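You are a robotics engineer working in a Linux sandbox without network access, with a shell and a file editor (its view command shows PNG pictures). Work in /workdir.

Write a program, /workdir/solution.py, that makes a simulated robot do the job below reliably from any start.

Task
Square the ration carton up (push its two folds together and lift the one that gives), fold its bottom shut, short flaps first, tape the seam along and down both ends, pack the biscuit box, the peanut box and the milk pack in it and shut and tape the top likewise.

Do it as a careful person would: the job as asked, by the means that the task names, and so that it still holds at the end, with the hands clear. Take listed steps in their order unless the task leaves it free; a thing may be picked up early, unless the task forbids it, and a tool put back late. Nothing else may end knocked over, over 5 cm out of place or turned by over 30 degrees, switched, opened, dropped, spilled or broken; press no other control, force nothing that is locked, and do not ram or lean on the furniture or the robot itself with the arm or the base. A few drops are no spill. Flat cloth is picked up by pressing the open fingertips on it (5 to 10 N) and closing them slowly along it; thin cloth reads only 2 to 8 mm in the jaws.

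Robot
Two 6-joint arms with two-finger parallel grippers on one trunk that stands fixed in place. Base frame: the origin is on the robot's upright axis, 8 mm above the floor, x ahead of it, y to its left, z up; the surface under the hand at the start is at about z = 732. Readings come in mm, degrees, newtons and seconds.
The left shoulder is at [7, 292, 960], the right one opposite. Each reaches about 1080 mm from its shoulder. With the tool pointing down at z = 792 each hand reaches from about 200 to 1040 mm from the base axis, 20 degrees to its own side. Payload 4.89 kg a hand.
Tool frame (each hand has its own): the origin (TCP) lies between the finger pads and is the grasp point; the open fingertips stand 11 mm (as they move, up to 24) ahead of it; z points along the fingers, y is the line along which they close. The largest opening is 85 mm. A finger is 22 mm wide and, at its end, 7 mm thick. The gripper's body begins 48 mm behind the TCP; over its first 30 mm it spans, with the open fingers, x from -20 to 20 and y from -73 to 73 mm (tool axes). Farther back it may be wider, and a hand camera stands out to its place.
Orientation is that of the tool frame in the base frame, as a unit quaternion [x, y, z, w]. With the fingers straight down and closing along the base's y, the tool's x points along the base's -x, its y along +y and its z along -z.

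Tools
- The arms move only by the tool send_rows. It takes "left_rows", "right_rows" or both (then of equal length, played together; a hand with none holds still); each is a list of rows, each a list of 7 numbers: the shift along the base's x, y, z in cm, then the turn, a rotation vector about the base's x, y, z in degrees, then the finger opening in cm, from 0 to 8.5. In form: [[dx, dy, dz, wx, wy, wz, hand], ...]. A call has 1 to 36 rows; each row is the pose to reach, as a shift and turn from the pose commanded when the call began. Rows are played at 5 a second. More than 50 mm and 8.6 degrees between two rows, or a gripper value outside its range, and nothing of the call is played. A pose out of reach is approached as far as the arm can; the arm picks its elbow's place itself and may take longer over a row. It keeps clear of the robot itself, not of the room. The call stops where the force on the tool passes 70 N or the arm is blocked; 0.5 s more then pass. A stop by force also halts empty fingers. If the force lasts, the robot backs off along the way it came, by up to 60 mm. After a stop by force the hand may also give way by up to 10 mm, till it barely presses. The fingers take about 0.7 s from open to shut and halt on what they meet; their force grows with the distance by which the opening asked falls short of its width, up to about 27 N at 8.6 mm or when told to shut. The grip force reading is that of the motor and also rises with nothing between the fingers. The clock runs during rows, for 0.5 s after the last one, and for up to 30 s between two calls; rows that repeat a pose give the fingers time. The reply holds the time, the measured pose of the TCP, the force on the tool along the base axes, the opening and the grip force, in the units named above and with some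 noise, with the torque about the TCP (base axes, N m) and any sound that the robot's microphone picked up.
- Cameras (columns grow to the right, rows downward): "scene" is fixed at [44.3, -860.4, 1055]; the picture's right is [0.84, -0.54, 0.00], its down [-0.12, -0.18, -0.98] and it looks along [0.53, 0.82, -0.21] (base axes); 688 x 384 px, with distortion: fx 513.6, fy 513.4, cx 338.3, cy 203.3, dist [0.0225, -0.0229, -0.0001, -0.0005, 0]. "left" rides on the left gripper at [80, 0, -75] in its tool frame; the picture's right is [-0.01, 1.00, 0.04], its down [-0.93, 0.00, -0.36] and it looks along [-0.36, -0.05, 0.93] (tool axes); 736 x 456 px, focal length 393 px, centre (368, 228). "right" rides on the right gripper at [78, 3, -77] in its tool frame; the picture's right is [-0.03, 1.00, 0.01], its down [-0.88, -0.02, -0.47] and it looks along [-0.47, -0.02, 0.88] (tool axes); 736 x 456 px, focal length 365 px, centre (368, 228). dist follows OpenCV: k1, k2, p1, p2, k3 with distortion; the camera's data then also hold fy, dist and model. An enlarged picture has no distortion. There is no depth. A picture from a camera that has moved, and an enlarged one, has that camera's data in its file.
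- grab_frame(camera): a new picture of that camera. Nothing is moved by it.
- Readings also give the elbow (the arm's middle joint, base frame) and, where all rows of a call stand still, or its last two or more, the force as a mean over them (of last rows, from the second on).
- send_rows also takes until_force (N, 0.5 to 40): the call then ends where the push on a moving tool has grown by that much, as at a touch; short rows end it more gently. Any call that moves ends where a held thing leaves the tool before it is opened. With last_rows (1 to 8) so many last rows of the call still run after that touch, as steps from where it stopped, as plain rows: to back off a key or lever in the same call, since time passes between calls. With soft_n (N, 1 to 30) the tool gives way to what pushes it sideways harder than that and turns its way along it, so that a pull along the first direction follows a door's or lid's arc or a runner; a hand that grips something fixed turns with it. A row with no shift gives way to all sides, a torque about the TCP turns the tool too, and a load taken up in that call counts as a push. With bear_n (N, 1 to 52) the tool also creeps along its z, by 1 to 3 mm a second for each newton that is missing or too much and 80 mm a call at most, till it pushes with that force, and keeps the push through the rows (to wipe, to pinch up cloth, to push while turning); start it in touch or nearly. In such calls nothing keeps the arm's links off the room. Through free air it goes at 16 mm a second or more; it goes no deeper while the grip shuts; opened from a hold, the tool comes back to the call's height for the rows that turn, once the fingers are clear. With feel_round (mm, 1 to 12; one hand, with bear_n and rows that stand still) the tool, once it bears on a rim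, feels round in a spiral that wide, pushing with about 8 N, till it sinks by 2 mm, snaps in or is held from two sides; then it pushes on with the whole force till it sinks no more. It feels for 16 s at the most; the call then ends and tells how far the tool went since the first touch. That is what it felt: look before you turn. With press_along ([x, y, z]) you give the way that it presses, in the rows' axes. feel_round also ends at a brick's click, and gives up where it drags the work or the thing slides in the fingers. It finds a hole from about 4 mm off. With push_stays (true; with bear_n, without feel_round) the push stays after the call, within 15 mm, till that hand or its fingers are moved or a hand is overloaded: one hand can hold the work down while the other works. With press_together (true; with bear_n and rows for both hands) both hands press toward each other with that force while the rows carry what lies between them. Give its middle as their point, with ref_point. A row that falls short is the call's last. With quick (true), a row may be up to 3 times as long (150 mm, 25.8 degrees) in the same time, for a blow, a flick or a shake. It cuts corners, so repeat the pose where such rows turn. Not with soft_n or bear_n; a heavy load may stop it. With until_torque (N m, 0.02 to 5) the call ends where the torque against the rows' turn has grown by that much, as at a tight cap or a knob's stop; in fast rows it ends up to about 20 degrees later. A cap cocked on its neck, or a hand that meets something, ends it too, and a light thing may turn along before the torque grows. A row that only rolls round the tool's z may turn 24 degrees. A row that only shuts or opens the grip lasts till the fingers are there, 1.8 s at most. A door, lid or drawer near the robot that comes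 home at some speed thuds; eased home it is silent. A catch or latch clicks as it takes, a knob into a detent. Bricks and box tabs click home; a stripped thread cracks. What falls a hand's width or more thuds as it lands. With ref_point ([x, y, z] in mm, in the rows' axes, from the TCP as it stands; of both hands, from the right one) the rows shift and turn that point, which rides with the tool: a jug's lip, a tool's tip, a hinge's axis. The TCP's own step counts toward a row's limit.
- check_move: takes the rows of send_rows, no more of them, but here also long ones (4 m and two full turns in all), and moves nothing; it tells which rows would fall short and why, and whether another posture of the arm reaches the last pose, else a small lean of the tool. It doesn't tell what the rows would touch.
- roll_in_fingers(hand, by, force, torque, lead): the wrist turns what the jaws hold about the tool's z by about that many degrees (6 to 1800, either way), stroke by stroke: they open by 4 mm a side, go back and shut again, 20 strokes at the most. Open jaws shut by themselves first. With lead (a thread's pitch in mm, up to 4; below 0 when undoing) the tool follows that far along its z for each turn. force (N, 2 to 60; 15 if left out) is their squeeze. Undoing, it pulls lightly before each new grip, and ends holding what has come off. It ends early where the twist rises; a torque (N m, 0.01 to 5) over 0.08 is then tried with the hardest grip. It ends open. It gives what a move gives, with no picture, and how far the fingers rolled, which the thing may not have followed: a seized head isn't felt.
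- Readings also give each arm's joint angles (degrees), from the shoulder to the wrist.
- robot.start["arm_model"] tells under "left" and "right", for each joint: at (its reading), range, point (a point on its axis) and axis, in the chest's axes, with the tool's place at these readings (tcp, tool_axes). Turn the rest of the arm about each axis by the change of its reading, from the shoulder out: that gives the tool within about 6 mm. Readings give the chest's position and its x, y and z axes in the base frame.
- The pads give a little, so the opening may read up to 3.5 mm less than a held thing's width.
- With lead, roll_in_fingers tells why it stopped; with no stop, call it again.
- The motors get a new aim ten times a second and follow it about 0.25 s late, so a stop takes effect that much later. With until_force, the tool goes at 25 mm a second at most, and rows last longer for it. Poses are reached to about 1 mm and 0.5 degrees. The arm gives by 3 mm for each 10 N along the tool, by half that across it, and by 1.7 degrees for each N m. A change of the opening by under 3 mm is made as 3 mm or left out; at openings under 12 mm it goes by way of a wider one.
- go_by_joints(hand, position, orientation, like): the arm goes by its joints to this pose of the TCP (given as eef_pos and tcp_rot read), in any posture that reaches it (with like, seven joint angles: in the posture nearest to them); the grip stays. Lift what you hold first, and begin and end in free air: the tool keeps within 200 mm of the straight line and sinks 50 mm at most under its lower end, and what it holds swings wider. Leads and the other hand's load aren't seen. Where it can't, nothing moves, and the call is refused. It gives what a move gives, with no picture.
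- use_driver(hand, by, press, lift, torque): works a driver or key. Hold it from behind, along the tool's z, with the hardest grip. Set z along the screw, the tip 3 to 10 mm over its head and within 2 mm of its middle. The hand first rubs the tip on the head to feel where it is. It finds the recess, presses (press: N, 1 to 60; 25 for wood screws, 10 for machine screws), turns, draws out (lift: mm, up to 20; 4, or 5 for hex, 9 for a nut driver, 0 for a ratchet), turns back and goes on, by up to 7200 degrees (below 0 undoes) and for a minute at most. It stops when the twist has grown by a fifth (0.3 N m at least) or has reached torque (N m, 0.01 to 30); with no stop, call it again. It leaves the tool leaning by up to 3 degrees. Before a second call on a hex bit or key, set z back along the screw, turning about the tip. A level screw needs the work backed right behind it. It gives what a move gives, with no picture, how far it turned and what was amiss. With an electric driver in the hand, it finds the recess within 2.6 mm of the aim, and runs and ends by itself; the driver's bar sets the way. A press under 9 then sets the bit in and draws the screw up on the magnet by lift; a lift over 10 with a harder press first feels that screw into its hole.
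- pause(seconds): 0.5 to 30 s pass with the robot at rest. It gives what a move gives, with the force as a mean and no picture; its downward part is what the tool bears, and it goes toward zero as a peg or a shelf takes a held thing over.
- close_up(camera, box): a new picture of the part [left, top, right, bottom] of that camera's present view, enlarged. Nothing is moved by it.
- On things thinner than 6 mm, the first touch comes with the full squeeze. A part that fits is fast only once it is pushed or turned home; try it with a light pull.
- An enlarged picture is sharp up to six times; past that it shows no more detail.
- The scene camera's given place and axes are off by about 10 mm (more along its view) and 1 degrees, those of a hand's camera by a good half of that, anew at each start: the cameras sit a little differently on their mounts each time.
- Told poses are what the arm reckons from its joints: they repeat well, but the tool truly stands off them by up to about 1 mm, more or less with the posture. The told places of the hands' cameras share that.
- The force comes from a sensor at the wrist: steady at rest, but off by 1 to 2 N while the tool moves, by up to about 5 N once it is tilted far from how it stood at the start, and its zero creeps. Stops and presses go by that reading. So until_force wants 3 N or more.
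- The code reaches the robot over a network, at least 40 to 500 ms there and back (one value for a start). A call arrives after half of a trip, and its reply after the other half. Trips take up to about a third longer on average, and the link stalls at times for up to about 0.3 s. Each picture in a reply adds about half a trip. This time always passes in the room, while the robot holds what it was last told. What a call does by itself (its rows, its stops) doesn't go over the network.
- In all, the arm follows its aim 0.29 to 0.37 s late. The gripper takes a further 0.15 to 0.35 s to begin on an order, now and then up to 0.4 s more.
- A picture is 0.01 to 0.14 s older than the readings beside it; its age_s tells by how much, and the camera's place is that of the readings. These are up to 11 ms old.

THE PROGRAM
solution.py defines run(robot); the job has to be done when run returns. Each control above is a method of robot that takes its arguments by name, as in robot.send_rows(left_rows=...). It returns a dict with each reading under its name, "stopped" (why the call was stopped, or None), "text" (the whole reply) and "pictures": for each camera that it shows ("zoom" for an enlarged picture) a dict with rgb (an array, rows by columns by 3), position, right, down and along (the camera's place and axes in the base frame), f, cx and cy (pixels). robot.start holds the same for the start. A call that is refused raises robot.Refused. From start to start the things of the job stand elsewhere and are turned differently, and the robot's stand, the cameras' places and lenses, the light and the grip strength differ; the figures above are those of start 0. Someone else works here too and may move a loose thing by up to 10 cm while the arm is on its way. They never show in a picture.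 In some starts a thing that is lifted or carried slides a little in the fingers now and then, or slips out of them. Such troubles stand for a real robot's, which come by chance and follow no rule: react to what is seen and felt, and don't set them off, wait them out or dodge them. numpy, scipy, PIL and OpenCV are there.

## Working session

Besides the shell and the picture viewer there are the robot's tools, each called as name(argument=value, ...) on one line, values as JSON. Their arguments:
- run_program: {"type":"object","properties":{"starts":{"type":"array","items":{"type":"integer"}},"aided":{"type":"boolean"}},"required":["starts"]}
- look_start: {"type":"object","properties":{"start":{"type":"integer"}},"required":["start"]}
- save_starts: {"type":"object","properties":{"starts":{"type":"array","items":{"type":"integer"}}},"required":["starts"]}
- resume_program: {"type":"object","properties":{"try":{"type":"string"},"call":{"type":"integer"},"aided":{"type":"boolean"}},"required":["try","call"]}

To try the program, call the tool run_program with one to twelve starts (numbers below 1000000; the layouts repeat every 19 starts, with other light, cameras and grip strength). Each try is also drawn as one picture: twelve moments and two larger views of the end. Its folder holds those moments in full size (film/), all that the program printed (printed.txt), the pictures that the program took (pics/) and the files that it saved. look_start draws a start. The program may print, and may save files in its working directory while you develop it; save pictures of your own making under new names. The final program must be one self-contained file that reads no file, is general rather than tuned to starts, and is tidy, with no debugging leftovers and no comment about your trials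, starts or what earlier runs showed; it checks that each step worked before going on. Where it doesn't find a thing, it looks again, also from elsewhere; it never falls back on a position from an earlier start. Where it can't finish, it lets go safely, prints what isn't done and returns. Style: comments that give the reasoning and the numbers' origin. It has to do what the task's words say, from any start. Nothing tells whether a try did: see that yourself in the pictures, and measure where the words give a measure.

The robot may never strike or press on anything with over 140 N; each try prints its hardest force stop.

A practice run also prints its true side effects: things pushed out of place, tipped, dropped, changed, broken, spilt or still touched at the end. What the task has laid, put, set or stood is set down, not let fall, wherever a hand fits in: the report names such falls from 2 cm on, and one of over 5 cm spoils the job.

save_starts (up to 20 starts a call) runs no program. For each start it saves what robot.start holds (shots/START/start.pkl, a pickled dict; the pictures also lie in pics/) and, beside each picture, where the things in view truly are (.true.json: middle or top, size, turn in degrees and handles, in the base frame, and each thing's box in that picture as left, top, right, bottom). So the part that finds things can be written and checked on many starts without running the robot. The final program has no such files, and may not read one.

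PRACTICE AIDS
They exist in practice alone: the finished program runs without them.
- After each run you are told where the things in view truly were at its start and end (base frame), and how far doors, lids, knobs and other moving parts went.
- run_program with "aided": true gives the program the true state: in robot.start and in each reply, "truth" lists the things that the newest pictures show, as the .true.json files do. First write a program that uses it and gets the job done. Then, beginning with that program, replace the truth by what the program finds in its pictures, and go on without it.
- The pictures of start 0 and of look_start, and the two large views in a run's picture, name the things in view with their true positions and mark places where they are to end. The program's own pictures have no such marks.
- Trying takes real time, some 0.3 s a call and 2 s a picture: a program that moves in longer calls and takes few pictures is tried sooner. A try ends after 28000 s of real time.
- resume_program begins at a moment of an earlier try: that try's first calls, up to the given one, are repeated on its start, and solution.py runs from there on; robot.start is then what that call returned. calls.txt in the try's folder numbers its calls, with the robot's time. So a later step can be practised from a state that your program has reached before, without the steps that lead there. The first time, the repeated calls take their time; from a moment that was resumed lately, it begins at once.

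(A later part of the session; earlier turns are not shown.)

```bash
cd /workdir && cat src/g_job.py
```

```text
# -------------------------------------------------------------------------------------- the job

SET_TIME = 10.0             # a crease held for that long keeps about 60 % of its bend


class Job:
    def __init__(self, robot):
        self.hands = Hands(robot)
        self.scene = Scene(self.hands)
        self.steps = closing_steps()
        self.bench = self.order = self.slant = self.gun_grip = None

    def stages(self):
        return [("find the things", self.find_things),
                ("lay the flat carton within reach", self.lay_flat),
                ("square the carton up", self.square_up),
                ("stand it bottom up", self.stand_up),
                ("slide it to where there is room", self.slide),
                ("fold the bottom's short flaps", lambda: self.fold_short(RIM_INVERTED)),
                ("fold the bottom's long flaps", lambda: self.fold_long(RIM_INVERTED, -20)),
                ("take the gun", self.take_gun),
                ("tape the bottom", lambda: self.tape(RIM_INVERTED)),
                ("return the gun", self.return_gun),
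                ("turn the carton over", self.turn_over),
                ("open its top", self.spread),
                ("pack the goods", self.pack),
                ("fold the top's short flaps", lambda: self.fold_short(RIM_UPRIGHT)),
                ("fold the top's long flaps", lambda: self.fold_long(RIM_UPRIGHT, -75)),
                ("take the gun", self.take_gun),
                ("tape the top", lambda: self.tape(RIM_UPRIGHT)),
                ("return the gun", self.return_gun),
                ("look", self.scene.locate_carton)]

    @property
    def carton(self):
        return self.scene.pose["carton"]

    def way(self, step):
        return self.steps[step].best(self.carton, self.scene.obstacles("carton"))[1]

    def hover(self, name, goals, opening=SHUT):
        """Bring the hands to the poses that goals() gives for a thing as it stands."""
        self.scene.travel(goals(), opening=opening)
        self.scene.still_there(name, goals())

    def hover_both(self, poses, opening=SHUT):
        self.hover("carton", lambda: dict(zip(HANDS, self.carton @ poses())), opening)

    def push_between(self):
        """How hard the hands press toward each other, but for the sensors' zero."""
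        line = (self.hands.aim["right"] - self.hands.aim["left"])[:3, 3]
        return (self.hands.force("right") - self.hands.force("left")) @ line / norm(line) / 2

    # Erecting

    def find_things(self):
        self.scene.survey()
        self.bench = self.scene.bench()
        self.order = 1 if self.carton[1, 0] < 0 else -1
        self.steps.update(erecting_steps(self.order))

    def lay_flat(self):
        hands, blocks = self.hands, self.scene.obstacles("carton")
        self.scene.locate_carton()
        route = plan_erecting(self.bench, self.carton, self.order, blocks)[2]["slide"]
        if not route:
            return
        grip = plan_drag(route, blocks)
        self.hover_both(lambda: shift(z=70) @ grip)
        hands.move(HANDS, [self.carton @ shift(z=12) @ grip], speed=120)
        for hand, pose in zip(HANDS, self.carton @ shift(z=-8) @ grip):
            if not hands.touch(hand, pose):
                raise Trouble("the flat carton was not felt")
        pressed = inv(self.carton) @ shift(z=-2.5) @ np.array([hands.aim[hand] for hand in HANDS])
        hands.move(HANDS, [self.carton @ pressed], hold=1)
        hands.move(HANDS, [pose @ pressed for pose, in refine([[pose] for pose in route], 20, 4)], speed=100, hold=1)
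        hands.move(HANDS, [route[-1] @ shift(z=50) @ pressed], speed=120)
        self.scene.keep_carton(FLAT, route[-1])
        self.scene.locate_carton()

    def square_up(self):
        hands = self.hands
        aside = shift(y=self.way("square")[0])
        self.hover_both(lambda: aside @ fold_grip(-14, 70)[::self.order])

        # The fingers' edges have to meet the folds to a millimetre, so each hand feels for the table.
        hands.move(HANDS, [self.carton @ aside @ fold_grip(-14, 8)[::self.order]], speed=100, hold=1)
        felt = []
        for hand in HANDS:
            if not hands.touch(hand, shift(z=-22) @ hands.aim[hand]):
                raise Trouble("the table was not felt")
            felt.append(apply(hands.pose(hand), [(PAD, 0, tip_ahead(SHUT))])[0, 2])
        self.scene.set_table(np.mean(felt))
        own = np.array([shift(z=height - np.mean(felt)) for height in felt])

        def go(path, **options):
            hands.move(HANDS, own @ self.carton @ aside @ np.array(path)[:, ::self.order], **options)

        go([fold_grip(-12), fold_grip(-4)], speed=50, hold=1)
        zero = self.push_between()
        go([fold_grip(9)], speed=15, hold=1)
        if self.push_between() - zero < 8:
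            raise Trouble("the folds were not felt")
        go([opened_to(angle) for angle in (5, 10, 20, 30, 40)], speed=80, hold=1)
        if self.push_between() - zero > 30:
            raise Trouble("the fold did not give")
        # Bent to 135 degrees, as far as they go, the creases spring back to square.
        go([opened_to(angle) for angle in (*range(50, 131, 10), 135)], speed=80, hold=2)
        hands.wait(SET_TIME)
        go([opened_to(angle) for angle in (125, 115, 105, 95, 88)] + off_folds(), speed=80)
        self.scene.keep_carton(TUBE, self.carton)
        self.scene.locate_carton()
        if abs(self.scene.sizes["carton"][0] - 90) > 8:
            raise Trouble("the carton did not stay square")

    def roll(self, parts):
        """One quarter turn between the two hands, from above the walls to above them again."""
        hands = self.hands
        approach, squeeze, carry, lower, leave = [self.carton @ np.array(part) for part in parts]
        hands.move(HANDS, approach, speed=120, hold=2)
        zero = self.push_between()
        line = (squeeze[0, 1] - squeeze[0, 0])[:3, 3]
        tighter = np.array([shift(*side * line / norm(line)) for side in (1.5, -1.5)])
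        for _ in range(5):
            hands.move(HANDS, squeeze, speed=50, hold=2)
            if self.push_between() - zero > 10:
                break
            squeeze, carry, lower = tighter @ squeeze, tighter @ carry, tighter @ lower
        else:
            raise Trouble("the carton was not felt between the hands")
        hands.move(HANDS, carry, speed=150)
        hands.move(HANDS, lower, speed=30, hold=1)
        hands.move(HANDS, leave, speed=60)

    def stand_up(self):
        def parts():
            return [np.array(part)[:, ::self.order] for part in quarter_turn(END, TUBE_PROFILE, -1, *self.way("stand"))]

        self.hover_both(lambda: parts()[0][0], SQUEEZE_OPENING)
        self.roll(parts())
        self.scene.keep_carton(carton_shape(RIM_INVERTED, 0, 0), self.carton)
        self.scene.locate_carton()

    def slide(self):
        hands, scene, blocks = self.hands, self.scene, self.scene.obstacles("carton")
        self.bench.height = scene.table
        goods = np.array([scene.pose[name][:3, 3] + 10 * Z for name in GOODS])
        room, _, ways, self.slant = plan_work(self.bench, self.carton, scene.pose["gun"], goods, blocks)
        if room < -25:
            raise Trouble("the tape gun or the carton is out of reach")
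        self.steps.update(taping_steps(self.slant))
        route = ways["slide"]
        if route:
            hand, pinch = plan_pinch(route, blocks)
            self.hover("carton", lambda: {**PARKED, hand: self.carton @ shift(z=60) @ pinch}, 40)
            hands.move(hand, [self.carton @ pinch], speed=100)
            hands.grip(hand, SHUT)
            if not 1.5 < hands.width(hand) < 8:
                raise Trouble("the flap was not gripped")
            # The table's drag skews the carton; a few fading swings let it spring square again.
            way = np.sign(wrap(yaw_of(route[2]) - yaw_of(route[1])))
            swings = [route[-1] @ turn(Z, way * angle) for angle in (12, -9, 6, -3, 0)]
            hands.move(hand, [pose @ pinch for pose, in refine([[pose] for pose in route + swings], 20, 8)], speed=90, hold=2)
            hands.grip(hand, 40)
            hands.move(hand, [route[-1] @ shift(z=60) @ pinch], speed=120)
            scene.keep_carton(scene.shapes["carton"], route[-1])
        # Its two ends are alike; from here on x is the one that points toward the robot.
        scene.keep_carton(scene.shapes["carton"], self.carton @ turn(Z, 180 * (abs(wrap(yaw_of(self.carton) - 210)) > 90)))
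        scene.locate_carton()

    # Folding

    def fold_short(self, rim):
        """Bent well past level, the short flaps stay down while the long ones come over them."""
        def at(angle):
            return np.array(short_flaps_at(rim, angle, *way))

        way = self.way("short")
        self.hover_both(lambda: shift(z=45) @ at(-15))
        self.hands.move(HANDS, [self.carton @ at(angle) for angle in (-15, *range(0, 141, 10), 147)], speed=60, hold=2)
        self.hands.wait(SET_TIME)
        self.hands.move(HANDS, self.carton @ np.array([at(130), at(100), at(75), shift(z=90) @ at(75)]), speed=100)
        self.scene.keep_carton(carton_shape(rim, 88, self.scene.shapes["carton"].sizes[-1]), self.carton)
        self.scene.locate_carton()

    def fold_long(self, rim, first):
        def at(angle):
            return np.array(long_flaps_at(rim, angle, *way))

        way = self.way("long")
        self.hover_both(lambda: shift(z=45 + FLAP * (1 - cosd(first))) @ at(first))
        if self.hands.move(HANDS, [self.carton @ at(angle) for angle in range(first, 91, 5)], speed=60, hold=2, until_force=28):
            raise Trouble("the long flaps jammed")
        self.hands.wait(SET_TIME)
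        self.hands.move(HANDS, self.carton @ np.array([at(80), at(60), at(40), at(25), shift(z=50) @ at(25)]), speed=100)
        self.scene.keep_carton(carton_shape(rim, 90, 52), self.carton)
        self.scene.locate_carton()

    # Taping

    def take_gun(self):
        hands, scene = self.hands, self.scene
        if not scene.locate("gun", scene.pose["gun"]):
            raise Trouble("the tape gun was not found")
        self.hover("gun", lambda: {"right": gun_lift(scene.pose["gun"], self.slant)[0]}, 50)
        hands.move("right", gun_lift(scene.pose["gun"], self.slant), speed=60, hold=1)
        hands.grip("right", SHUT)
        if abs(hands.width("right") - HANDLE_SIZE[1]) > 4:
            raise Trouble("the gun's handle was not gripped")
        self.gun_grip = gun_grip(self.slant)
        hands.load["right"] = np.c_[apply(inv(self.gun_grip), GUN_BALLS[:, :3]), GUN_BALLS[:, 3]]
        del scene.blocks["gun"]
        hands.move("right", gun_raising(scene.pose["gun"], self.gun_grip, scene.obstacles()), spin=42)

    def return_gun(self):
        hands, scene = self.hands, self.scene
        on = scene.pose["gun"] @ self.gun_grip
        path = shift(z=5) @ np.array(gun_raising(scene.pose["gun"], self.gun_grip, scene.obstacles())[::-1])
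        scene.travel({**PARKED, "right": path[0]})
        hands.move("right", path, speed=120, spin=30)
        hands.touch("right", shift(z=-10) @ on, 5)
        hands.load["right"] = np.zeros((0, 4))
        hands.grip("right", 50)
        hands.move("right", [shift(z=75) @ on], speed=120)
        scene.keep("gun", scene.pose["gun"])

    def tape(self, rim):
        hands, scene, carton, top = self.hands, self.scene, self.carton, top_of(rim)
        ahead = carton[:3, 0]

        def held(guns):
            return [carton @ gun @ self.gun_grip for gun in guns]

        along, azimuth, tilt, elevation = self.way("tape start")
        start = tape_start(rim, elevation)
        scene.travel({**PARKED, "right": shift(z=30) @ held(start)[0]})
        nose = apply(hands.pose("right") @ inv(self.gun_grip), [(40, -20, 28)])[0]
        views = [scene.look(left=(nose, (yaw_of(carton) + side, 65, 290, yaw_of(carton) + side)))[0] for side in (-45, -5)]
        self.gun_grip, support = fit_held_gun(views, hands.pose("right"), gun_grip(self.slant))

        scene.travel({"left": carton @ straddle(rim, along, azimuth, tilt, -75)}, opening=OPEN)
        depth = 3
        for _ in range(3):
            hands.move("left", [carton @ straddle(rim, along, azimuth, tilt, depth)], speed=60, hold=2)
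            proud = apply(inv(carton) @ hands.pose("left"), [(PAD, 0, tip_ahead(OPEN))])[0, 2] - top
            if proud < 0.5 or hands.force("left")[2] > 26:
                break
            depth += min(proud, 3)

        hands.heard.clear()
        hands.move("right", held(start), speed=100, hold=1)
        hands.move("right", held([gun_at(-AT_WALL - 2, top - TAB, elevation)]), speed=30)
        hands.press("right", [hands.aim["right"]], 4, ahead)
        first, last = round_corner(rim, -1, elevation, elevation), round_corner(rim, 1, 60, LAST_WALL)
        hands.press("right", held(first[:1]), 4, ahead, 30)
        hands.move("right", held(first), speed=25)
        hands.press("right", held([gun_at(HANDOVER, top + ROLLING, elevation)]), 5, -Z)

        hands.move("left", [carton @ straddle(rim, along, azimuth, tilt, -50)], speed=60)
        scene.keep_carton(carton_shape(rim, 90, 90), carton)
        scene.travel({"left": PARKED["left"]})
        hands.press("right", held([gun_at(END - 10, top + ROLLING, 60)]), 5, -Z)
        along, tilt = self.way("tape end")
        scene.travel({"left": carton @ steady(rim, along, tilt, -30)})
        hands.move("left", [carton @ steady(rim, along, tilt, -5)], speed=80)
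        hands.move("left", [carton @ steady(rim, along, tilt, 8)], speed=25)
        hands.move("right", held(last), speed=25)
        hands.press("right", held([gun_at(END + ROLLING, top - TAB, LAST_WALL)]), 4, -ahead, 25)
        hands.move("right", held([gun_at(END + ROLLING + 1, top - TAB, CUT)]), speed=50, hold=2)
        hands.move("right", held(tape_end(rim)), speed=100)
        hands.move("left", [carton @ steady(rim, along, tilt, -40)], speed=60)
        print(hands.heard)

    # Packing

    def turn_over(self):
        self.scene.locate_carton()
        self.scene.look_round("left", apply(self.carton, [(-END, 0, RIM_INVERTED - 30)])[0], (150, 45, 280))
        way = self.way("over")
        self.hover_both(lambda: turn_over_parts(0, *way)[0][0], SQUEEZE_OPENING)
        for second in (0, 1):
            self.roll(turn_over_parts(second, *way))
        self.scene.keep_carton(carton_shape(RIM_UPRIGHT, 0, 0), self.carton)
        self.scene.locate_carton()

    def spread(self):
        """Bend the long flaps outward, to make room for the gripper and its camera."""
        def at(angle):
            return np.array(spread_at(angle, *way))

        way = self.way("spread")
        self.hover_both(lambda: shift(z=50) @ at(-25))
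        self.hands.move(HANDS, [self.carton @ at(angle) for angle in (-25, *range(0, 91, 10))], speed=60, hold=2)
        self.hands.wait(SET_TIME)
        self.hands.move(HANDS, self.carton @ np.array([at(70), at(50), at(30), shift(z=60) @ at(30)]), speed=100)
        self.scene.keep_carton(carton_shape(RIM_UPRIGHT, 0, -52), self.carton)
        self.scene.locate_carton()

    def pack(self):
        hands, scene = self.hands, self.scene
        for name, end in zip(GOODS, (1, -1, 0)):
            if not scene.locate(name, scene.pose[name]):
                raise Trouble(f"the {name} was not found")
            size = scene.sizes[name]
            room, hand, grip, placing = plan_packing(scene.pose[name], size, end, self.carton, scene.obstacles(name))
            width = abs(grip[:2, 1]) @ size[:2]
            self.hover(name, lambda: {**PARKED, hand: shift(z=100) @ scene.pose[name] @ grip}, width + 16)
            hands.move(hand, [scene.pose[name] @ grip], speed=80, hold=1)
            hands.grip(hand, width - 7)
            del scene.blocks[name]
            hands.load[hand] = np.c_[apply(inv(grip), [(x * size[0] / 3, 0, 25) for x in (-1, 0, 1)]), [32] * 3]
            hands.move(hand, [shift(z=130) @ hands.aim[hand]], speed=120)
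            placing = self.carton @ placing
            scene.travel({hand: shift(z=215) @ placing})
            hands.view(hand)
            hands.move(hand, [shift(z=22) @ placing], speed=80, hold=1)
            hands.touch(hand, shift(z=-15) @ placing)
            hands.load[hand] = np.zeros((0, 4))
            hands.grip(hand, width + 16)
            hands.move(hand, [shift(z=215) @ placing], speed=100)
            hands.view(hand)
        scene.locate_carton()


def run(robot):
    job = Job(robot)
    stages = job.stages()
    for number, (_, stage) in enumerate(stages):
        try:
            stage()
        except Trouble as trouble:
            print(f"Stopped because {trouble}. Not done:", "; ".join(name for name, _ in stages[number:]))
            return
    job.scene.travel(PARKED)
```

```bash
cd /workdir && cat src/d_vision.py
```

```text
# --------------------------------------------------------------------------------------- vision
# Things are first spotted by their colours on maps of the table that all views are projected onto.
# A model's outline is then fitted to the edges in those views. The scene camera is not used: the
# hands' cameras can be calibrated by moving them, and they can go where the view is clear.

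def ramp(value, low, high):
    return np.clip((value - low) / (high - low), 0, 1)


def sample(image, pixels, outside=0):
    pixels = np.clip(pixels, -9, 9999).astype(np.float32)
    return cv2.remap(image, pixels[..., 0], pixels[..., 1], cv2.INTER_LINEAR, borderValue=outside)


class Camera:
    """What has been learnt of one hand's camera: its colour cast and how far off it sits on its mount."""
    SPREAD = np.array([5, 5, 5, 0.6, 0.6, 0.6])         # the stated errors of its place and axes

    def __init__(self):
        self.casts, self.error = [], np.zeros(6)


DIRECTIONS = np.array([d / norm(d) for d in itertools.product((-1.0, 0.0, 1.0), repeat=3) if any(d)])


class View:
    """One picture, how much each pixel looks like each colour, and which pixels the robot hides."""

    def __init__(self, camera, picture, robot_balls):
        self.camera, self.focal = camera, picture["f"]
        self.centre = np.array([picture["cx"], picture["cy"]]) - 0.5
        self.told = np.eye(4)
        self.told[:3] = np.array([picture[key] for key in ("right", "down", "along", "position")]).T
        self.rgb = cv2.GaussianBlur(np.asarray(picture["rgb"], np.float32), (0, 0), 0.7)
        self.free = np.ones(self.rgb.shape[:2], np.float32)
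        for ball in robot_balls:
            self.blank(self.free, ball[:3] + (ball[3] + 5) * DIRECTIONS)

        # Ratios of the channels do not depend on shading. The first views are wide ones, mostly of grey
        # steel and floor, so their median ratio is the cast. Glare and deep shadow have no colour.
        ratios = -np.diff(np.log(self.rgb + 4), axis=2)
        lit = (self.rgb.max(2) > 14) & (self.rgb.min(2) < 235)
        if len(camera.casts) < 4:
            camera.casts.append(np.median(ratios[lit & (self.free > 0) & (abs(ratios).max(2) < 0.45)], axis=0))
        red, yellow = np.moveaxis((ratios - np.median(camera.casts, axis=0)) * lit[..., None], 2, 0)
        # In these terms card is about (0.2, 0.3), its print (-0.1, 0.3), red things (0.7, 0.1), the
        # biscuit box (0.2, 1.2), tape (0.4, 0.8) and the milk pack's band (-0.3, -0.5).
        self.warmth = red + yellow
        self.colour = {"warm": ramp(self.warmth, 0.08, 0.3), "green": ramp(yellow - red, 0.2, 0.35) * ramp(red, 0.08, 0),
                       "red": ramp(red, 0.25, 0.45) * ramp(red - yellow, -0.05, 0.15),
                       "yellow": ramp(yellow - 1.5 * red, 0.3, 0.6), "blue": ramp(self.warmth, -0.3, -0.6),
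                       "tape": ramp(self.warmth, 0.65, 0.9)}
        for name in ("red", "yellow", "green"):             # fill in the lettering
            self.colour[name] = cv2.morphologyEx(self.colour[name], cv2.MORPH_CLOSE, np.ones((9, 9)))
        self.colour["blue"] = cv2.dilate(self.colour["blue"], np.ones((15, 15)))    # from above it is a thin line
        self.colour["card"] = np.maximum(self.colour["warm"], self.colour["green"]) * (
            1 - np.maximum(self.colour["red"], self.colour["yellow"]))

    def pose(self):
        return self.told @ shift(*self.camera.error[:3]) @ turn(self.camera.error[3:])

    def project(self, points):
        pose = self.pose()
        seen = (points - pose[:3, 3]) @ pose[:3, :3]
        return self.centre + self.focal * seen[..., :2] / np.maximum(seen[..., 2:], 1)

    def depth(self, points):
        return (points - self.told[:3, 3]) @ self.told[:3, 2]

    def blank(self, mask, points):
        points = points[self.depth(points) > 30]
        if len(points) > 2:
            cv2.fillConvexPoly(mask, cv2.convexHull(self.project(points).astype(np.int32)), 0)


def looks_like(views, colour, points, taken=()):
    """From 0 to 1 for each of a grid of points, and the less the fewer views show it. Pixels of the
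    taken blocks belong to something else."""
    total = weight = 0
    for view in views:
        pixels, free = view.project(points), view.free.copy()
        for block in taken:
            view.blank(free, block.corners())
        free = sample(free, pixels)
        total, weight = total + free * sample(view.colour[colour], pixels), weight + free
    return total / (0.8 * weight + 0.2 * len(views))


def spot(views, patches, table, near, reach, yaws, taken=()):
    """The best place for a template within reach of a point, and its score up to 1. A patch is
    (colour, x, y, z, length, width, weight), with a negative weight where the colour must not be."""
    cell = 6.0
    half = int(max(np.hypot(abs(x) + a / 2, abs(y) + b / 2) for _, x, y, _, a, b, _ in patches) / cell) + 1
    ticks = cell * np.arange(-int(reach / cell) - half, int(reach / cell) + half + 1)
    xs, ys = np.meshgrid(near[0] + ticks, near[1] + ticks)
    maps = {(colour, z): looks_like(views, colour, np.dstack([xs, ys, np.full_like(xs, table + z)]), taken)
            for colour, z in {(patch[0], patch[3]) for patch in patches}}
    dx, dy = np.meshgrid(*2 * [cell * np.arange(-half, half + 1)])
    off_table = (xs < 210) | (np.hypot(xs, ys) > 1350)      # on the robot's own bench, or far out of reach
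    best = (-np.inf, None)
    for yaw in yaws:
        u, v = dx * cosd(yaw) + dy * sind(yaw), dy * cosd(yaw) - dx * sind(yaw)
        kernels = dict.fromkeys(maps, 0)
        for colour, x, y, z, length, width, weight in patches:
            inside = (abs(u - x) <= length / 2) & (abs(v - y) <= width / 2)
            kernels[colour, z] = kernels[colour, z] + weight * inside / inside.sum()
        score = sum(cv2.filter2D(maps[key], -1, kernels[key]) for key in maps)[half:-half, half:-half]
        score[off_table[half:-half, half:-half]] = -1
        row, column = np.add(np.unravel_index(score.argmax(), score.shape), half)
        if score.max() > best[0]:
            best = (score.max(), place(xs[row, column], ys[row, column], table, yaw))
    return best[1], best[0] / sum(max(patch[6], 0) for patch in patches)


def slab(colour, length, width, z, x=0.0, gap=14):
    """Patches for a level rectangle of one colour with none of it around."""
    around = [(colour, x + s * (length / 2 + gap), 0, z, 14, width, -0.2) for s in (1, -1)]
    around += [(colour, x, s * (width / 2 + gap), z, length, 14, -0.2) for s in (1, -1)]
    return [(colour, x, 0, z, length, width, 1)] + around


def cuboid(size, pose=np.eye(4)):
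    return Block(pose, size).corners()


def drum(radius, bottom, top, centre=ROLL):
    return np.array([(centre[0] + radius * cosd(a), centre[1] + radius * sind(a), z)
                     for a in range(0, 360, 15) for z in (bottom, top)])


class Shape:
    """How a thing looks: patches to spot it by, and convex solids, each (colour, corners), to fit.
    The solids may depend on sizes, which the fit may change by about their spread."""

    def __init__(self, patches, solids, period, sizes=(), spread=()):
        self.patches, self.solids, self.period, self.sizes, self.spread = patches, solids, period, sizes, spread


def carton_shape(rim, short, long):
    """The standing carton, about square, its upper flaps at about those angles inward from upright."""
    def solids(corner, *angles):
        parts = [np.vstack([cuboid((LENGTH, 2 * SIDE, rim)), cuboid((2 * END, WIDTH, rim - SHORT_DROP))])]
        for azimuth, angle in zip((0, 180, 90, 270), angles):
            out, half, crease = (SIDE, LENGTH / 2, rim) if azimuth % 180 else (END, WIDTH / 2 - 3, rim - SHORT_DROP)
            parts.append(cuboid((BOARD, 2 * half, FLAP), turn(Z, azimuth) @ shift(out - BOARD / 2, 0, crease) @ turn(Y, -angle)))
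        return [("card", corners + corners[:, 1:2] * cosd(corner) * X) for corners in parts]

    return Shape(slab("card", 2 * END, 2 * SIDE, 15) + slab("card", 2 * END, 2 * SIDE, rim), solids, 180,
                 (90, short, short, long, long), (2, 3, 3, 8, 8))


def tube_solids(angle):
    """The two long boards, and what lies between the short ones."""
    top = shift(WIDTH * cosd(angle), 0, WIDTH * sind(angle))
    low = cuboid((2 * END, 2 * (SPAN - SHORT_DROP), 0), shift(z=BOARD))[::2]
    return [("card", np.vstack([low, apply(top, low)]))] + [
        ("card", cuboid((LENGTH, 2 * SPAN, BOARD), pose)) for pose in (shift(), top @ shift(z=BOARD))]


def box_shape(patches, colour, *size):
    """Glare can bleach a box, but the rim of its top always shows. Sizes vary by some percent."""
    return Shape(patches, lambda *size: [(colour, cuboid(size)), (None, cuboid(size)[1::2])], 180, size, 0.06 * np.array(size))


# The print lies on the long wall next to the fold that gives, which tells the flat's ends apart. The flat
# gapes by 2 degrees, and the boards stop just short of the creases.
FLAT_SECTION = ((-103, 2.5), (-103, 7.5), (244, 6.5), (244, 11.5))
FLAT = Shape(slab("card", *FLAT_SIZE[:2], 8, WIDTH / 2) + [("green", WIDTH, 5, 8, 160, 40, 0.3), ("green", -30, 5, 8, 110, 40, -0.2)],
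             lambda: [("card", np.array([(x, y, z) for x, z in FLAT_SECTION for y in (-SPAN, SPAN)]))], 360)
TUBE = Shape(slab("card", 2 * END, 2 * SPAN, 10) + slab("card", 2 * END, 2 * SPAN, 2 * SIDE - 5), tube_solids, 360, (89,), (10,))
GUN = Shape([("red", *ROLL, 53, 50, 50, 1), ("warm", *ROLL, 53, 84, 84, 0.5), ("red", *HANDLE[:2, 3], 34, 110, 18, 1)]
            + [("red", ROLL[0] + 48 * cosd(a), ROLL[1] + 48 * sind(a), 53, 12, 12, -0.1) for a in range(-120, 121, 60)]
            + [("red", -95, HANDLE[1, 3] + side, 34, 90, 10, -0.3) for side in (-28, 28)],
            lambda: [("warm", drum(ROLL_RADIUS, 4, ROLL_TOP)), ("red", drum(HUB_RADIUS, ROLL_TOP, ROLL_TOP)),
                     ("red", cuboid(HANDLE_SIZE, HANDLE))], 360)
# The leaflet bears two rows of four brown drawings on white.
LEAFLET = Shape([("warm", up * sind(LEAFLET_LEAN), y, up * cosd(LEAFLET_LEAN), 24, 60, weight)
                 for y in (-158, -55, 48, 151) for up, weight in ((14, -0.6), (68, 1), (138, -1), (210, 1), (280, -0.4))], None, 360)
# The milk pack is as pale as the table but for its blue band, so it is fitted to edges of any colour.
GOODS = {"biscuit box": box_shape(slab("yellow", 115, 46, 34), "warm", 115, 46, 40),
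         "peanut box": box_shape(slab("red", 85, 50, 28), "warm", 85, 50, 34),
         "milk pack": box_shape([("blue", 0, 0, z, 34, 34, 1) for z in (8, 26)] + [("blue", 0, 0, 26, 130, 130, -2)],
                                None, 40, 33, 95)}


def outline_marks(view, solids, reach):
    """Cut the solids' outlines into short pieces and find the edge within reach, in mm, of each.
    Returns the pieces' middles as weights on all corners, their normals, the edges' pixels and
    strengths."""
    pixels = [view.project(corners) for _, corners in solids]
    hulls = [cv2.convexHull(p.astype(np.float32), returnPoints=False).ravel() for p in pixels]
    firsts, lowest = np.cumsum([0] + [len(p) for p in pixels]), min(corners[:, 2].min() for _, corners in solids)
    marks = []
    for k, (colour, corners) in enumerate(solids):
        depth = view.depth(corners)
        if depth.min() < 40:
            continue
        pieces = []
        for a, b in zip(hulls[k], np.roll(hulls[k], -1)):
            # The table mirrors a wall, so the wall's foot may show no edge.
            at_foot = np.ptp(corners[:, 2]) > 25 and corners[[a, b], 2].max() < lowest + 1
            count = 0 if at_foot else min(40, int(norm(pixels[k][b] - pixels[k][a]) / 16 + 0.7))
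            for part in (np.arange(count) + 0.5) / max(count, 1):
                weights = np.zeros(firsts[-1])
                weights[firsts[k] + np.array([a, b])] = 1 - part, part
                pieces.append((weights, (pixels[k][b] - pixels[k][a]) / count))
        if not pieces:
            continue
        weights, runs = map(np.array, zip(*pieces))
        middles = weights @ np.concatenate(pixels)
        normals = runs[:, ::-1] * (1, -1) / norm(runs, axis=1, keepdims=True)
        span = max(3, round(reach * view.focal / depth.mean()))
        across = np.arange(-span - 2, span + 2.1, 0.5)
        lines = middles[:, None] + across[:, None] * normals[:, None]

        def profile(image):
            return np.mean([sample(image, lines + along * runs[:, None]) for along in np.linspace(-0.4, 0.4, 7)], axis=0)

        # The steepest change of the picture gives the place; the thing's colour has to end there.
        shade = np.sqrt(profile(view.rgb))
        strength = norm(shade[:, 5:-3] - shade[:, 3:-5], axis=2)
        if colour:
            match = profile(view.colour[colour])
            strength = strength * np.maximum(match[:, :-8] - match[:, 8:], 0) ** 2
        offsets = across[4:-4]
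        peak = (strength / (1 + (offsets / span) ** 2)).argmax(1)
        around = strength ** 2 * (abs(offsets - offsets[peak, None]) <= 1) + 1e-12
        found = middles + normals * ((around * offsets).sum(1) / around.sum(1))[:, None]
        shown = sample(view.free, middles[:, None] + np.array([[-5], [5]]) * normals[:, None]).min(1) > 0.99
        for other, (its_colour, _) in enumerate(solids):    # no edge shows against a part of the same colour
            if colour and its_colour == colour and other != k:
                hull = pixels[other][hulls[other]].astype(np.float32)
                shown &= [cv2.pointPolygonTest(hull, tuple(point), True) < -1 for point in middles + 3 * normals]
        strength = strength[np.arange(len(peak)), peak] * (sample(view.free, found[:, None] + 3 * normals[:, None])[:, 0] > 0.99)
        marks.append([values[shown] for values in (weights, normals, found, strength)])
    return [np.concatenate(values) for values in zip(*marks)]


def fit(views, model, guess, spread, reaches=(16, 8, 4), cameras=()):
    """Fit model(values), a list of solids in the base frame, and the mounts of the cameras named.
    Returns the values and the share of the outline in view that lies on an edge."""
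    values, count = np.array(guess, float), len(guess)

    def errors(unknowns):
        for k, camera in enumerate(cameras):
            camera.error = unknowns[count + 6 * k:count + 6 * k + 6]
        corners = np.concatenate([corners for _, corners in model(unknowns[:count])])
        return np.concatenate([((view.project(corners).T @ weights.T - found.T) * normals.T).sum(0) * (strength > 0.08)
                               for view, (weights, normals, found, strength) in marks])

    def cost(unknowns):
        # Far-off edges count less and less; the guesses hold whatever the edges leave open.
        off = errors(unknowns)
        return np.concatenate([np.sign(off) * soft * np.sqrt(np.log1p((off / soft) ** 2)), (unknowns[:count] - guess) / spread]
                              + [2 * camera.error / Camera.SPREAD for camera in cameras])

    for reach in reaches:
        marks = [(view, outline_marks(view, model(values), reach)) for view in views]
        marks, soft = [(view, found) for view, found in marks if found and len(found[0])], reach / 5
        if not marks:
            return values, 0.0
        unknowns = least_squares(cost, np.concatenate([values] + [c.error for c in cameras]), max_nfev=12, xtol=1e-5).x
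        values, off = unknowns[:count], errors(unknowns)
    on_edge = (abs(off) < 1.6) & np.concatenate([found[3] > 0.08 for _, found in marks])
    return values, on_edge.sum() / (len(on_edge) + 2)


def settle(views, shape, pose, sizes=None, rise=0.01, **options):
    """Fit a thing that stands on the table, whose height is known to rise. Returns pose, sizes and support."""
    def model(values):
        return [(colour, apply(pose @ place(*values[:4]), corners)) for colour, corners in shape.solids(*values[4:])]

    guess = (0, 0, 0, 0, *(shape.sizes if sizes is None else sizes))
    values, support = fit(views, model, guess, (20, 20, rise, 10, *shape.spread), **options)
    return pose @ place(*values[:4]), values[4:], support


def rim_guesses(views, pose, size):
    """A few poses and sizes near a first guess at which the picture changes most across a box's upper rim."""
    grid = np.array(list(itertools.product(range(-30, 31, 4), range(-30, 31, 4), (0.95, 1.05), range(0, 180, 10), (0.95, 1.05))))
    inner, outer = (outline(size[0] + gap, size[1] + gap, count=5).reshape(4, 5, 3)[:, 1:].reshape(-1, 3) for gap in (-7, 7))
    x, y = np.vstack([inner, outer]).T[:2]
    x, cos, sin = x * grid[:, 4:], cosd(grid[:, 3:4]), sind(grid[:, 3:4])
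    points = apply(pose, np.dstack([grid[:, :1] + x * cos - y * sin, grid[:, 1:2] + x * sin + y * cos, grid[:, 2:3] * size[2] + 0 * x]))
    score = 0
    for view in views:
        pixels = view.project(points)
        shade = np.sqrt(sample(view.rgb, pixels)).reshape(-1, 2, 4, 4, 3)
        free = sample(view.free, pixels).reshape(-1, 2, 4, 4).min((1, 3))
        step = norm(shade[:, 0].mean(2) - shade[:, 1].mean(2), axis=2)
        # The top's border is of one plain colour all round.
        uneven = norm(shade[:, 0] - shade[:, 0].mean((1, 2), keepdims=True), axis=3).mean(2)
        score = score + (free * np.log((step + 1) / (uneven + 1))).sum(1)
    guesses = []
    for _ in range(5):
        best = grid[score.argmax()]
        guesses.append((pose @ place(best[0], best[1], 0, best[3]), np.multiply(size, (best[4], 1, best[2]))))
        score[(abs(grid[:, :2] - best[:2]).max(1) < 7) & (abs(wrap(grid[:, 3] - best[3], 180)) < 25)] = -np.inf
    return guesses


def find(views, shape, table, near, reach, taken=(), yaws=None):
    """Spot a thing and fit it. Returns pose, sizes and support, which is 0 where its colour is missing."""
    pose, score = spot(views, shape.patches, table, near, reach, range(0, shape.period, 6) if yaws is None else yaws, taken)
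    if score < 0.08:
        return pose, shape.sizes, 0.0
    if shape not in GOODS.values():
        return settle(views, shape, pose)
    return max((settle(views, shape, *guess, reaches=(7, 4)) for guess in rim_guesses(views, pose, shape.sizes)),
               key=lambda result: result[2] - abs(result[1] / shape.sizes - 1).max())


def fit_held_gun(views, tool, grip):
    """The grip as it is now, and its support. The gun can pivot between the pads and slide along them."""
    solids = GUN.solids()[::2] + [("tape", drum(ROLLER_RADIUS, ROLLER[2] - TAPE_WIDTH / 2, ROLLER[2] + TAPE_WIDTH / 2, ROLLER))]

    def gun(values):
        return shift(*values[:3]) @ shift(z=12) @ turn(values[3:]) @ shift(z=-12) @ inv(grip)

    def model(values):
        return [(colour, apply(tool @ gun(values), corners)) for colour, corners in solids]

    values, support = max((fit(views, model, (0, 0, 0, 0, pivot, 0), (2, 0.7, 2, 0.3, 5, 0.3), (12, 6, 4))
                           for pivot in (0, 5, 10, 16)), key=lambda result: result[1])
    return inv(gun(values)), support
```

```bash
cd /workdir && cat src/f_scene.py && cat dev/tail.py && cat dev/mk.sh && cat dev/lg.sh && cat dev/st.py && cat dev/ed.py && ls runs | tail -20
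```

```text
# ------------------------------------------------------------------------------------ the scene

OTHER = {"left": "right", "right": "left"}


class Scene:
    """Where the things are, kept up to date by looking."""

    def __init__(self, hands):
        self.hands = hands
        self.table = 738.0          # the stated height, good to 10 mm until it has been seen and felt
        self.pose, self.sizes, self.blocks = {}, {}, {}
        self.shapes = {"gun": GUN, **GOODS}

    def obstacles(self, *without):
        return [block for name, blocks in self.blocks.items() if name not in without for block in blocks]

    def travel(self, goals, *without, **options):
        self.hands.travel(goals, self.obstacles(*without), self.table, **options)

    def look(self, **wishes):
        """A view by each hand named, as (target, wish for the viewpoint). An idle hand makes way."""
        poses = {hand: self.hands.aim[hand] if len(self.hands.load[hand]) else PARKED[hand] for hand in HANDS}
        for hand, (target, wish) in wishes.items():
            poses[hand] = self.hands.viewpoint(hand, target, wish, poses[OTHER[hand]], self.obstacles(), self.table)
        self.travel({hand: poses[hand] for hand in HANDS if not len(self.hands.load[hand])}, opening=SHUT)
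        return [self.hands.view(hand) for hand in wishes]

    def look_with_both(self, target, azimuth, tilt, distance, roll):
        """The wish is for the left hand; the right one mirrors it."""
        return self.look(left=(target, (azimuth, tilt, distance, roll)), right=(target, (-azimuth, tilt, distance, -roll)))

    def look_round(self, hand, target, *wishes):
        """Views by one hand, each (azimuth from the arm's foot, tilt, distance)."""
        foot = np.degrees(np.arctan2(*(ARM_BASE[hand] - target)[1::-1]))
        return [self.look(**{hand: (target, (foot + azimuth, tilt, distance, foot + azimuth))})[0]
                for azimuth, tilt, distance in wishes]

    def keep(self, name, pose, sizes=()):
        self.pose[name], self.sizes[name] = pose, sizes
        makers = {"gun": gun_blocks, "leaflet": leaflet_blocks}
        self.blocks[name] = makers[name](pose) if name in makers else [Block(pose.copy(), sizes)]

    def keep_carton(self, shape, pose, sizes=None):
        corners = np.concatenate([corners for _, corners in shape.solids(*(shape.sizes if sizes is None else sizes))])
        low, high = corners.min(0), corners.max(0)
        self.shapes["carton"], self.pose["carton"], self.sizes["carton"] = shape, pose, sizes
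        self.blocks["carton"] = [Block(pose @ shift(*(low + high)[:2] / 2), (*(high - low)[:2], high[2]))]

    def survey(self):
        """Find everything. Until the leaflet is known, the hands stay above its height."""
        self.blocks["unknown"] = [Block(place(850, -150, self.table, 0), (1200, 1800, 255))]
        self.hands.grip(HANDS, SHUT)
        views = []
        for ahead, apart in ((520, 200), (830, 200), (380, 80), (680, 380)):
            views += self.look(**{hand: ((ahead, side * apart - 180, self.table), (180, 20, 560, 180))
                                  for hand, side in zip(HANDS, (1, -1))})
            flat, score = spot(views, FLAT.patches, self.table, (650, -150), 480, range(0, 360, 6))
            if len(views) > 2 and score > 0.4:
                break
        else:
            raise Trouble("the flat carton was not found")

        # Seen from several sides and with the wrists rolled, the flat shows how the cameras really sit.
        middle = (flat @ FLAT_MIDDLE)[:3, 3]
        for wish in ((140, 28, 540, 230), (110, 38, 560, 120), (80, 22, 470, 20), (150, 20, 310, 150)):
            views += self.look_with_both(middle, *wish)
        flat, _, _ = settle(views, FLAT, flat, rise=15, reaches=(30, 16, 8, 4), cameras=list(self.hands.cameras.values()))
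        self.table = flat[2, 3]
        self.keep_carton(FLAT, flat)

        for attempt, side in enumerate((0, -250, 250)):
            views += self.look_with_both(middle + (300, side, 60), 160, 35, 600, 170)
            leaflet, score = spot(views, LEAFLET.patches, self.table, middle, 520, range(-90, 91, 3), self.blocks["carton"])
            if score > 0.3:
                break
        else:
            raise Trouble("the leaflet, which the arms have to keep clear of, was not found")
        self.keep("leaflet", leaflet)
        self.blocks["unknown"] = [Block(place(850, -150, self.table, 0), (1200, 1800, 110))]
        for name in ("gun", *GOODS):
            self.search(name, views, middle)
        del self.blocks["unknown"]

    def set_table(self, height):
        for pose in list(self.pose.values()) + [block.pose for block in self.obstacles()]:
            pose[2, 3] += height - self.table
        self.table = height

    def bench(self):
        under = [block.corners() for name in ("carton", "gun", *GOODS) for block in self.blocks[name][:1]]
        return Bench(self.table, np.vstack(under + [apply(self.pose["leaflet"], outline(0, LEAFLET_WIDTH))]))

    def search(self, name, views, middle):
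        """Spot a small thing in the views so far and confirm it from close by; failing that, look over
        more of the table."""
        shape, wrong = GOODS.get(name, GUN), []
        for dx, dy in ((0, 380), (0, -380), (-200, 300), (250, 300), (250, -300), (-200, -300)):
            taken = self.obstacles("unknown", "leaflet", name) + wrong[-2:]
            pose, _ = spot(views, shape.patches, self.table, middle, 560, range(0, shape.period, 10), taken)
            if self.locate(name, pose):
                return
            wrong.append(Block(pose, (90, 90, 60)))
            views += self.look_round("left" if dy > 0 else "right", middle + (dx, dy, 0), (0, 35, 480))
        raise Trouble(f"the {name} was not found")

    def locate(self, name, near):
        """Measure a small thing from close by. Tells whether it is there, within 130 mm of that pose."""
        shape, target = GOODS.get(name, GUN), near[:3, 3] + 30 * Z
        hand, distance = "left" if target[1] > -200 else "right", 400 if name == "gun" else 300
        views = []
        for sides in (((50, 38), (-50, 38), (0, 10)), ((0, 45), (110, 30), (-110, 30))):
            views += self.look_round(hand, target, *[(*side, distance) for side in sides])
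            pose, sizes, support = find(views, shape, self.table, target, 130, self.obstacles("unknown", "leaflet", name))
            if support > 0.7:
                break
        if support > 0.55:
            self.keep(name, pose, sizes)
        return support > 0.55

    def locate_carton(self):
        """Measure the carton, which the last step has left about where it is known to be."""
        shape, expected, block = self.shapes["carton"], self.pose["carton"], self.blocks["carton"][0]
        views = []
        for wish in ((120, 40, 480, 120), (165, 35, 540, 165), (70, 35, 540, 70)):
            views += self.look_with_both(block.corners().mean(0), *wish)
            pose, sizes, support = settle(views, shape, expected)
            if support < 0.6:
                pose, sizes, support = find(views, shape, self.table, expected[:3, 3], 150,
                                            yaws=yaw_of(expected) + np.arange(-60, 61, 6))
            if support > 0.6:
                return self.keep_carton(shape, pose, sizes)
        raise Trouble("the carton does not look as it should")

    def still_there(self, name, hands):
        """Whether the cameras of the hands that hover over a thing see it where it was."""
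        views = [self.hands.view(hand) for hand in hands]
        pose, _, support = settle(views, self.shapes[name], self.pose[name], self.sizes[name], reaches=(8, 4))
        return True




# ---- dev only: record views, trace calls, save the state at each stage
import pickle as _pk, time as _time, traceback as _tb, inspect as _ins, io as _io, base64 as _b64
_D={'views':[],'n':0,'truth':[],'T':{},'fits':[]}; _STATE=None; _STOP=999
def _P(p): return '(%.1f %.1f %.1f %.1f)'%(*p[:3,3],yaw_of(p))
def _wrap(owner,name,after):
    old=owner[name] if isinstance(owner,dict) else getattr(owner,name)
    def new(*a,**k):
        r=old(*a,**k); after(r,*a,**k); return r
    if isinstance(owner,dict): owner[name]=new
    else: setattr(owner,name,new)
def _tag():
    return '/'.join([f.function for f in _ins.stack(0) if f.function not in('new','_tag','_view','_note','look','look_round','look_with_both','view','run','_run','<module>','note','move','<lambda>','<listcomp>','go','hover_both','_fit','_run_code','_run_module_as_main')][:3]).replace('travel/travel','T')
def _angles(T):
    T={t['name'].replace('ration carton ',''):t for t in T}; g=lambda n:'%d'%T[n]['now'] if n in T and 'now' in T[n] else '-'; c=T.get('ration carton')
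    return 'W'+g('right wall')+' B '+' '.join(g(x+' bottom flap') for x in('left','right','front','back'))+' T '+' '.join(g(x+' top flap') for x in('left','right','front','back'))+(' C%s y%s t%s'%([int(x) for x in c['centre']],c['yaw'],c['tilt']) if c else '')+(' M%s'%((np.array(T['left wall']['centre'])+T['right wall']['centre'])/2) if 'left wall' in T and 'right wall' in T else '')
def _note(r,s,reply):
    _D['n']+=1
    if reply.get('truth') and reply.get('pictures'):
        _D['truth'].append((_D['n'],reply['truth'])); a=_angles(reply['truth'])
        if a!=_D.get('a') and a.count('-')<14: _LOG.write('%d = %s\n'%(_D['n'],a)); _D['a']=a
    x=[l for l in reply['text'].split('\n') if l.startswith('stopped') or 'out of reach' in l or 'would meet' in l]
    if 'left_eef_pos' in reply:
        F=lambda h:'(%.1f %.1f %.1f)'%tuple(s.force(h))
        _LOG.write('%d t%.0f %s L%s R%s w %.1f %.1f %s %s\n'%(_D['n'],reply['clock'],_tag(),F('left'),F('right'),s.width('left'),s.width('right'),reply.get('heard',''),[l.replace('the force on the tool changed by as much as was asked','touch').split('; the commanded')[0][:200] for l in x] or ''))
def _view(v,s,hand): v.n=_D['n']; _D['views'].append(dict(n=_D['n'],hand=hand,tag=_tag(),balls=np.vstack([s.balls(h) for h in HANDS]),poses={h:s.pose(h) for h in HANDS},known=dict(_D['job'].scene.pose)))
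def _say(*a): _LOG.write('%d # %s\n'%(_D['n'],' '.join(map(str,a))))
def _fit(r,views,shape,pose,*a,**k):
    if 'find' in _tag().split('/') or 'genexpr' in _tag(): return
    _say('fit',_tag(),_P(r[0]),np.round(r[1],1),'%.2f'%r[2],'from',_P(pose) if np.ndim(pose) else '')
    _D['fits'].append(dict(n=_D['n'],tag=_tag(),views=[v.n for v in views],solids=[(c,apply(r[0],q)) for c,q in shape.solids(*r[1])],pose=r[0],sizes=r[1],support=r[2],start=pose))
_wrap(Hands,'note',_note); _wrap(Hands,'view',_view); _wrap(globals(),'settle',_fit); _wrap(globals(),'find',_fit)
_wrap(globals(),'spot',lambda r,*a,**k:_say('spot',_tag(),_P(r[0]),'%.2f'%r[1]))
_wrap(Job,'way',lambda r,s,n:_say('way',n,r,'%.0f'%s.steps[n].best(s.carton,s.scene.obstacles('carton'))[0]))
_wrap(globals(),'plan_erecting',lambda r,*a:_say('plan A %.0f'%r[0],_P(r[1])))
_wrap(globals(),'plan_work',lambda r,*a:_say('plan B %.0f'%r[0],_P(r[1]),r[3]))
_wrap(globals(),'plan_packing',lambda r,*a:_say('plan pick %.0f'%r[0],r[1]))
_wrap(Scene,'set_table',lambda r,s,h:_say('table %.1f'%h))
_wrap(globals(),'fit_held_gun',lambda r,v,t,g:_say('held gun',np.round(apply(g@inv(r[0]),[ROLLER])-ROLLER,1),'%.2f'%r[1]))
_wrap(globals(),'gun_raising',lambda r,*a:_say('raising',8*(len(r)-2)))
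_cs=carton_shape
def carton_shape(*a):
    s=_cs(*a); s.args=a; return s
class _Save(_pk.Pickler):
    def persistent_id(s,o):
        if o is _D['job'].hands.robot: return ('robot',)
        if isinstance(o,Shape) and hasattr(o,'args'): return ('shape',tuple(map(float,o.args)))
        if isinstance(o,(type,Shape)):
            for k,v in {**globals(),**GOODS}.items():
                if v is o and k!='Rotation': return ('name',k)
class _Load(_pk.Unpickler):
    def persistent_load(s,p): return s.robot if p[0]=='robot' else carton_shape(*p[1]) if p[0]=='shape' else {**globals(),**GOODS}[p[1]]
def _steps(job):
    job.steps={**closing_steps(),**(erecting_steps(job.order) if job.order else {}),**(taping_steps(job.slant) if job.slant is not None else {})}
_stages=Job.stages; _init=Job.__init__
def _new_init(job,robot):
    _init(job,robot); _D['job']=job; _D['first']=0
    if _STATE:
        u=_Load(_io.BytesIO(_b64.b64decode(_STATE))); u.robot=robot; _D['first'],_D['n'],d=u.load()
        for k in('hands','scene'): d[k].__dict__={**getattr(job,k).__dict__,**d[k].__dict__}
        job.__dict__.update(d); _steps(job); job.hands.reading={**job.hands.reading,**robot.start}
def _new_stages(job):
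    def wrapped(k,name,f):
        def new():
            job.hands.reading={a:b for a,b in job.hands.reading.items() if a not in('pictures','truth','arm_model','text')}
            _Save(open('state%02d.pkl'%k,'wb')).dump((k,_D['n'],{a:b for a,b in job.__dict__.items() if a!='steps'}))
            _say('STAGE',k,name)
            if k>=_STOP: raise KeyboardInterrupt
            f()
        return name,new
    return [wrapped(k,*s) for k,s in enumerate(_stages(job))][_D['first']:]
Job.__init__=_new_init; Job.stages=_new_stages
_run=run
def run(robot):
    global _LOG
    _LOG=open('log.txt','w',buffering=1); t=_time.time()
    try: _run(robot)
    except KeyboardInterrupt: pass
    except Exception: _tb.print_exc()
    job=_D.pop('job'); h,s=job.hands,job.scene
    _D.update(casts={k:c.casts for k,c in h.cameras.items()},error={k:c.error for k,c in h.cameras.items()},pose=s.pose,sizes=s.sizes)
    _pk.dump(_D,open('views.pkl','wb')); print('real',round(_time.time()-t))
#!/bin/bash
# mk.sh [stop]              -> solution.py with the dev tail (stops before that stage)
# mk.sh resume RUN STAGE [stop] -> the same, beginning from a saved state; prints the call number
# mk.sh final               -> the plain program
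cd /workdir; cat src/*.py > solution.py
if [ "$1" != final ]; then
  cat dev/tail.py >> solution.py
  if [ "$1" = resume ]; then
    echo "_STATE='$(base64 -w0 runs/$2/state$(printf %02d $3).pkl)'" >> solution.py; grep "STAGE $3 " runs/$2/log.txt; shift 3
  fi
  [ -n "$1" ] && echo "_STOP=$1" >> solution.py
  [ -n "$2" ] && cat "$2" >> solution.py
fi
python3 -c "exec(open('solution.py').read())"
#!/bin/bash
# lg.sh RUN FROM_STAGE [TO_STAGE]: the log without plain travels
awk -v a=$2 -v b=${3:-99} '/STAGE/{on=($4>=a && $4<=b)} on' /workdir/runs/$1/log.txt | grep -v -E '^[0-9]+ t[0-9]+ T/.*[0-9]  $' | cut -c1-${W:-190}
exec(open('/workdir/dev/off.py').read()); exec(open('/workdir/dev/tail.py').read())
_LOG=open('/dev/null','w')
def load(run,k):
    u=_Load(open('runs/%s/state%02d.pkl'%(run,k),'rb')); u.robot=None; d=u.load()[2]; job=Job.__new__(Job); job.__dict__.update(d); _steps(job); _D['job']=job
    return job,pickle.load(open('runs/%s/views.pkl'%run,'rb'))
def sub(p,*pairs):
    p='/workdir/'+p; s=open(p).read()
    for a,b in zip(pairs[::2],pairs[1::2]):
        assert s.count(a)==1,(p,a,s.count(a)); s=s.replace(a,b)
    open(p,'w').write(s)
def between(p,a,b,new):
    p='/workdir/'+p; s=open(p).read(); assert s.count(a)==1,(a,s.count(a)); i=s.index(a); j=s.index(b,i+len(a)) if b else len(s)
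    open(p,'w').write(s[:i]+new+s[j:])
026_start18
026_start5
026_start6
026_start7
026_start8
026_start9
027_start0
027_start12
027_start16
027_start3
027_start5
027_start8
028_start0
028_start13
028_start9
029_start13
030_start0
030_start9
031_start0
031_start9
```

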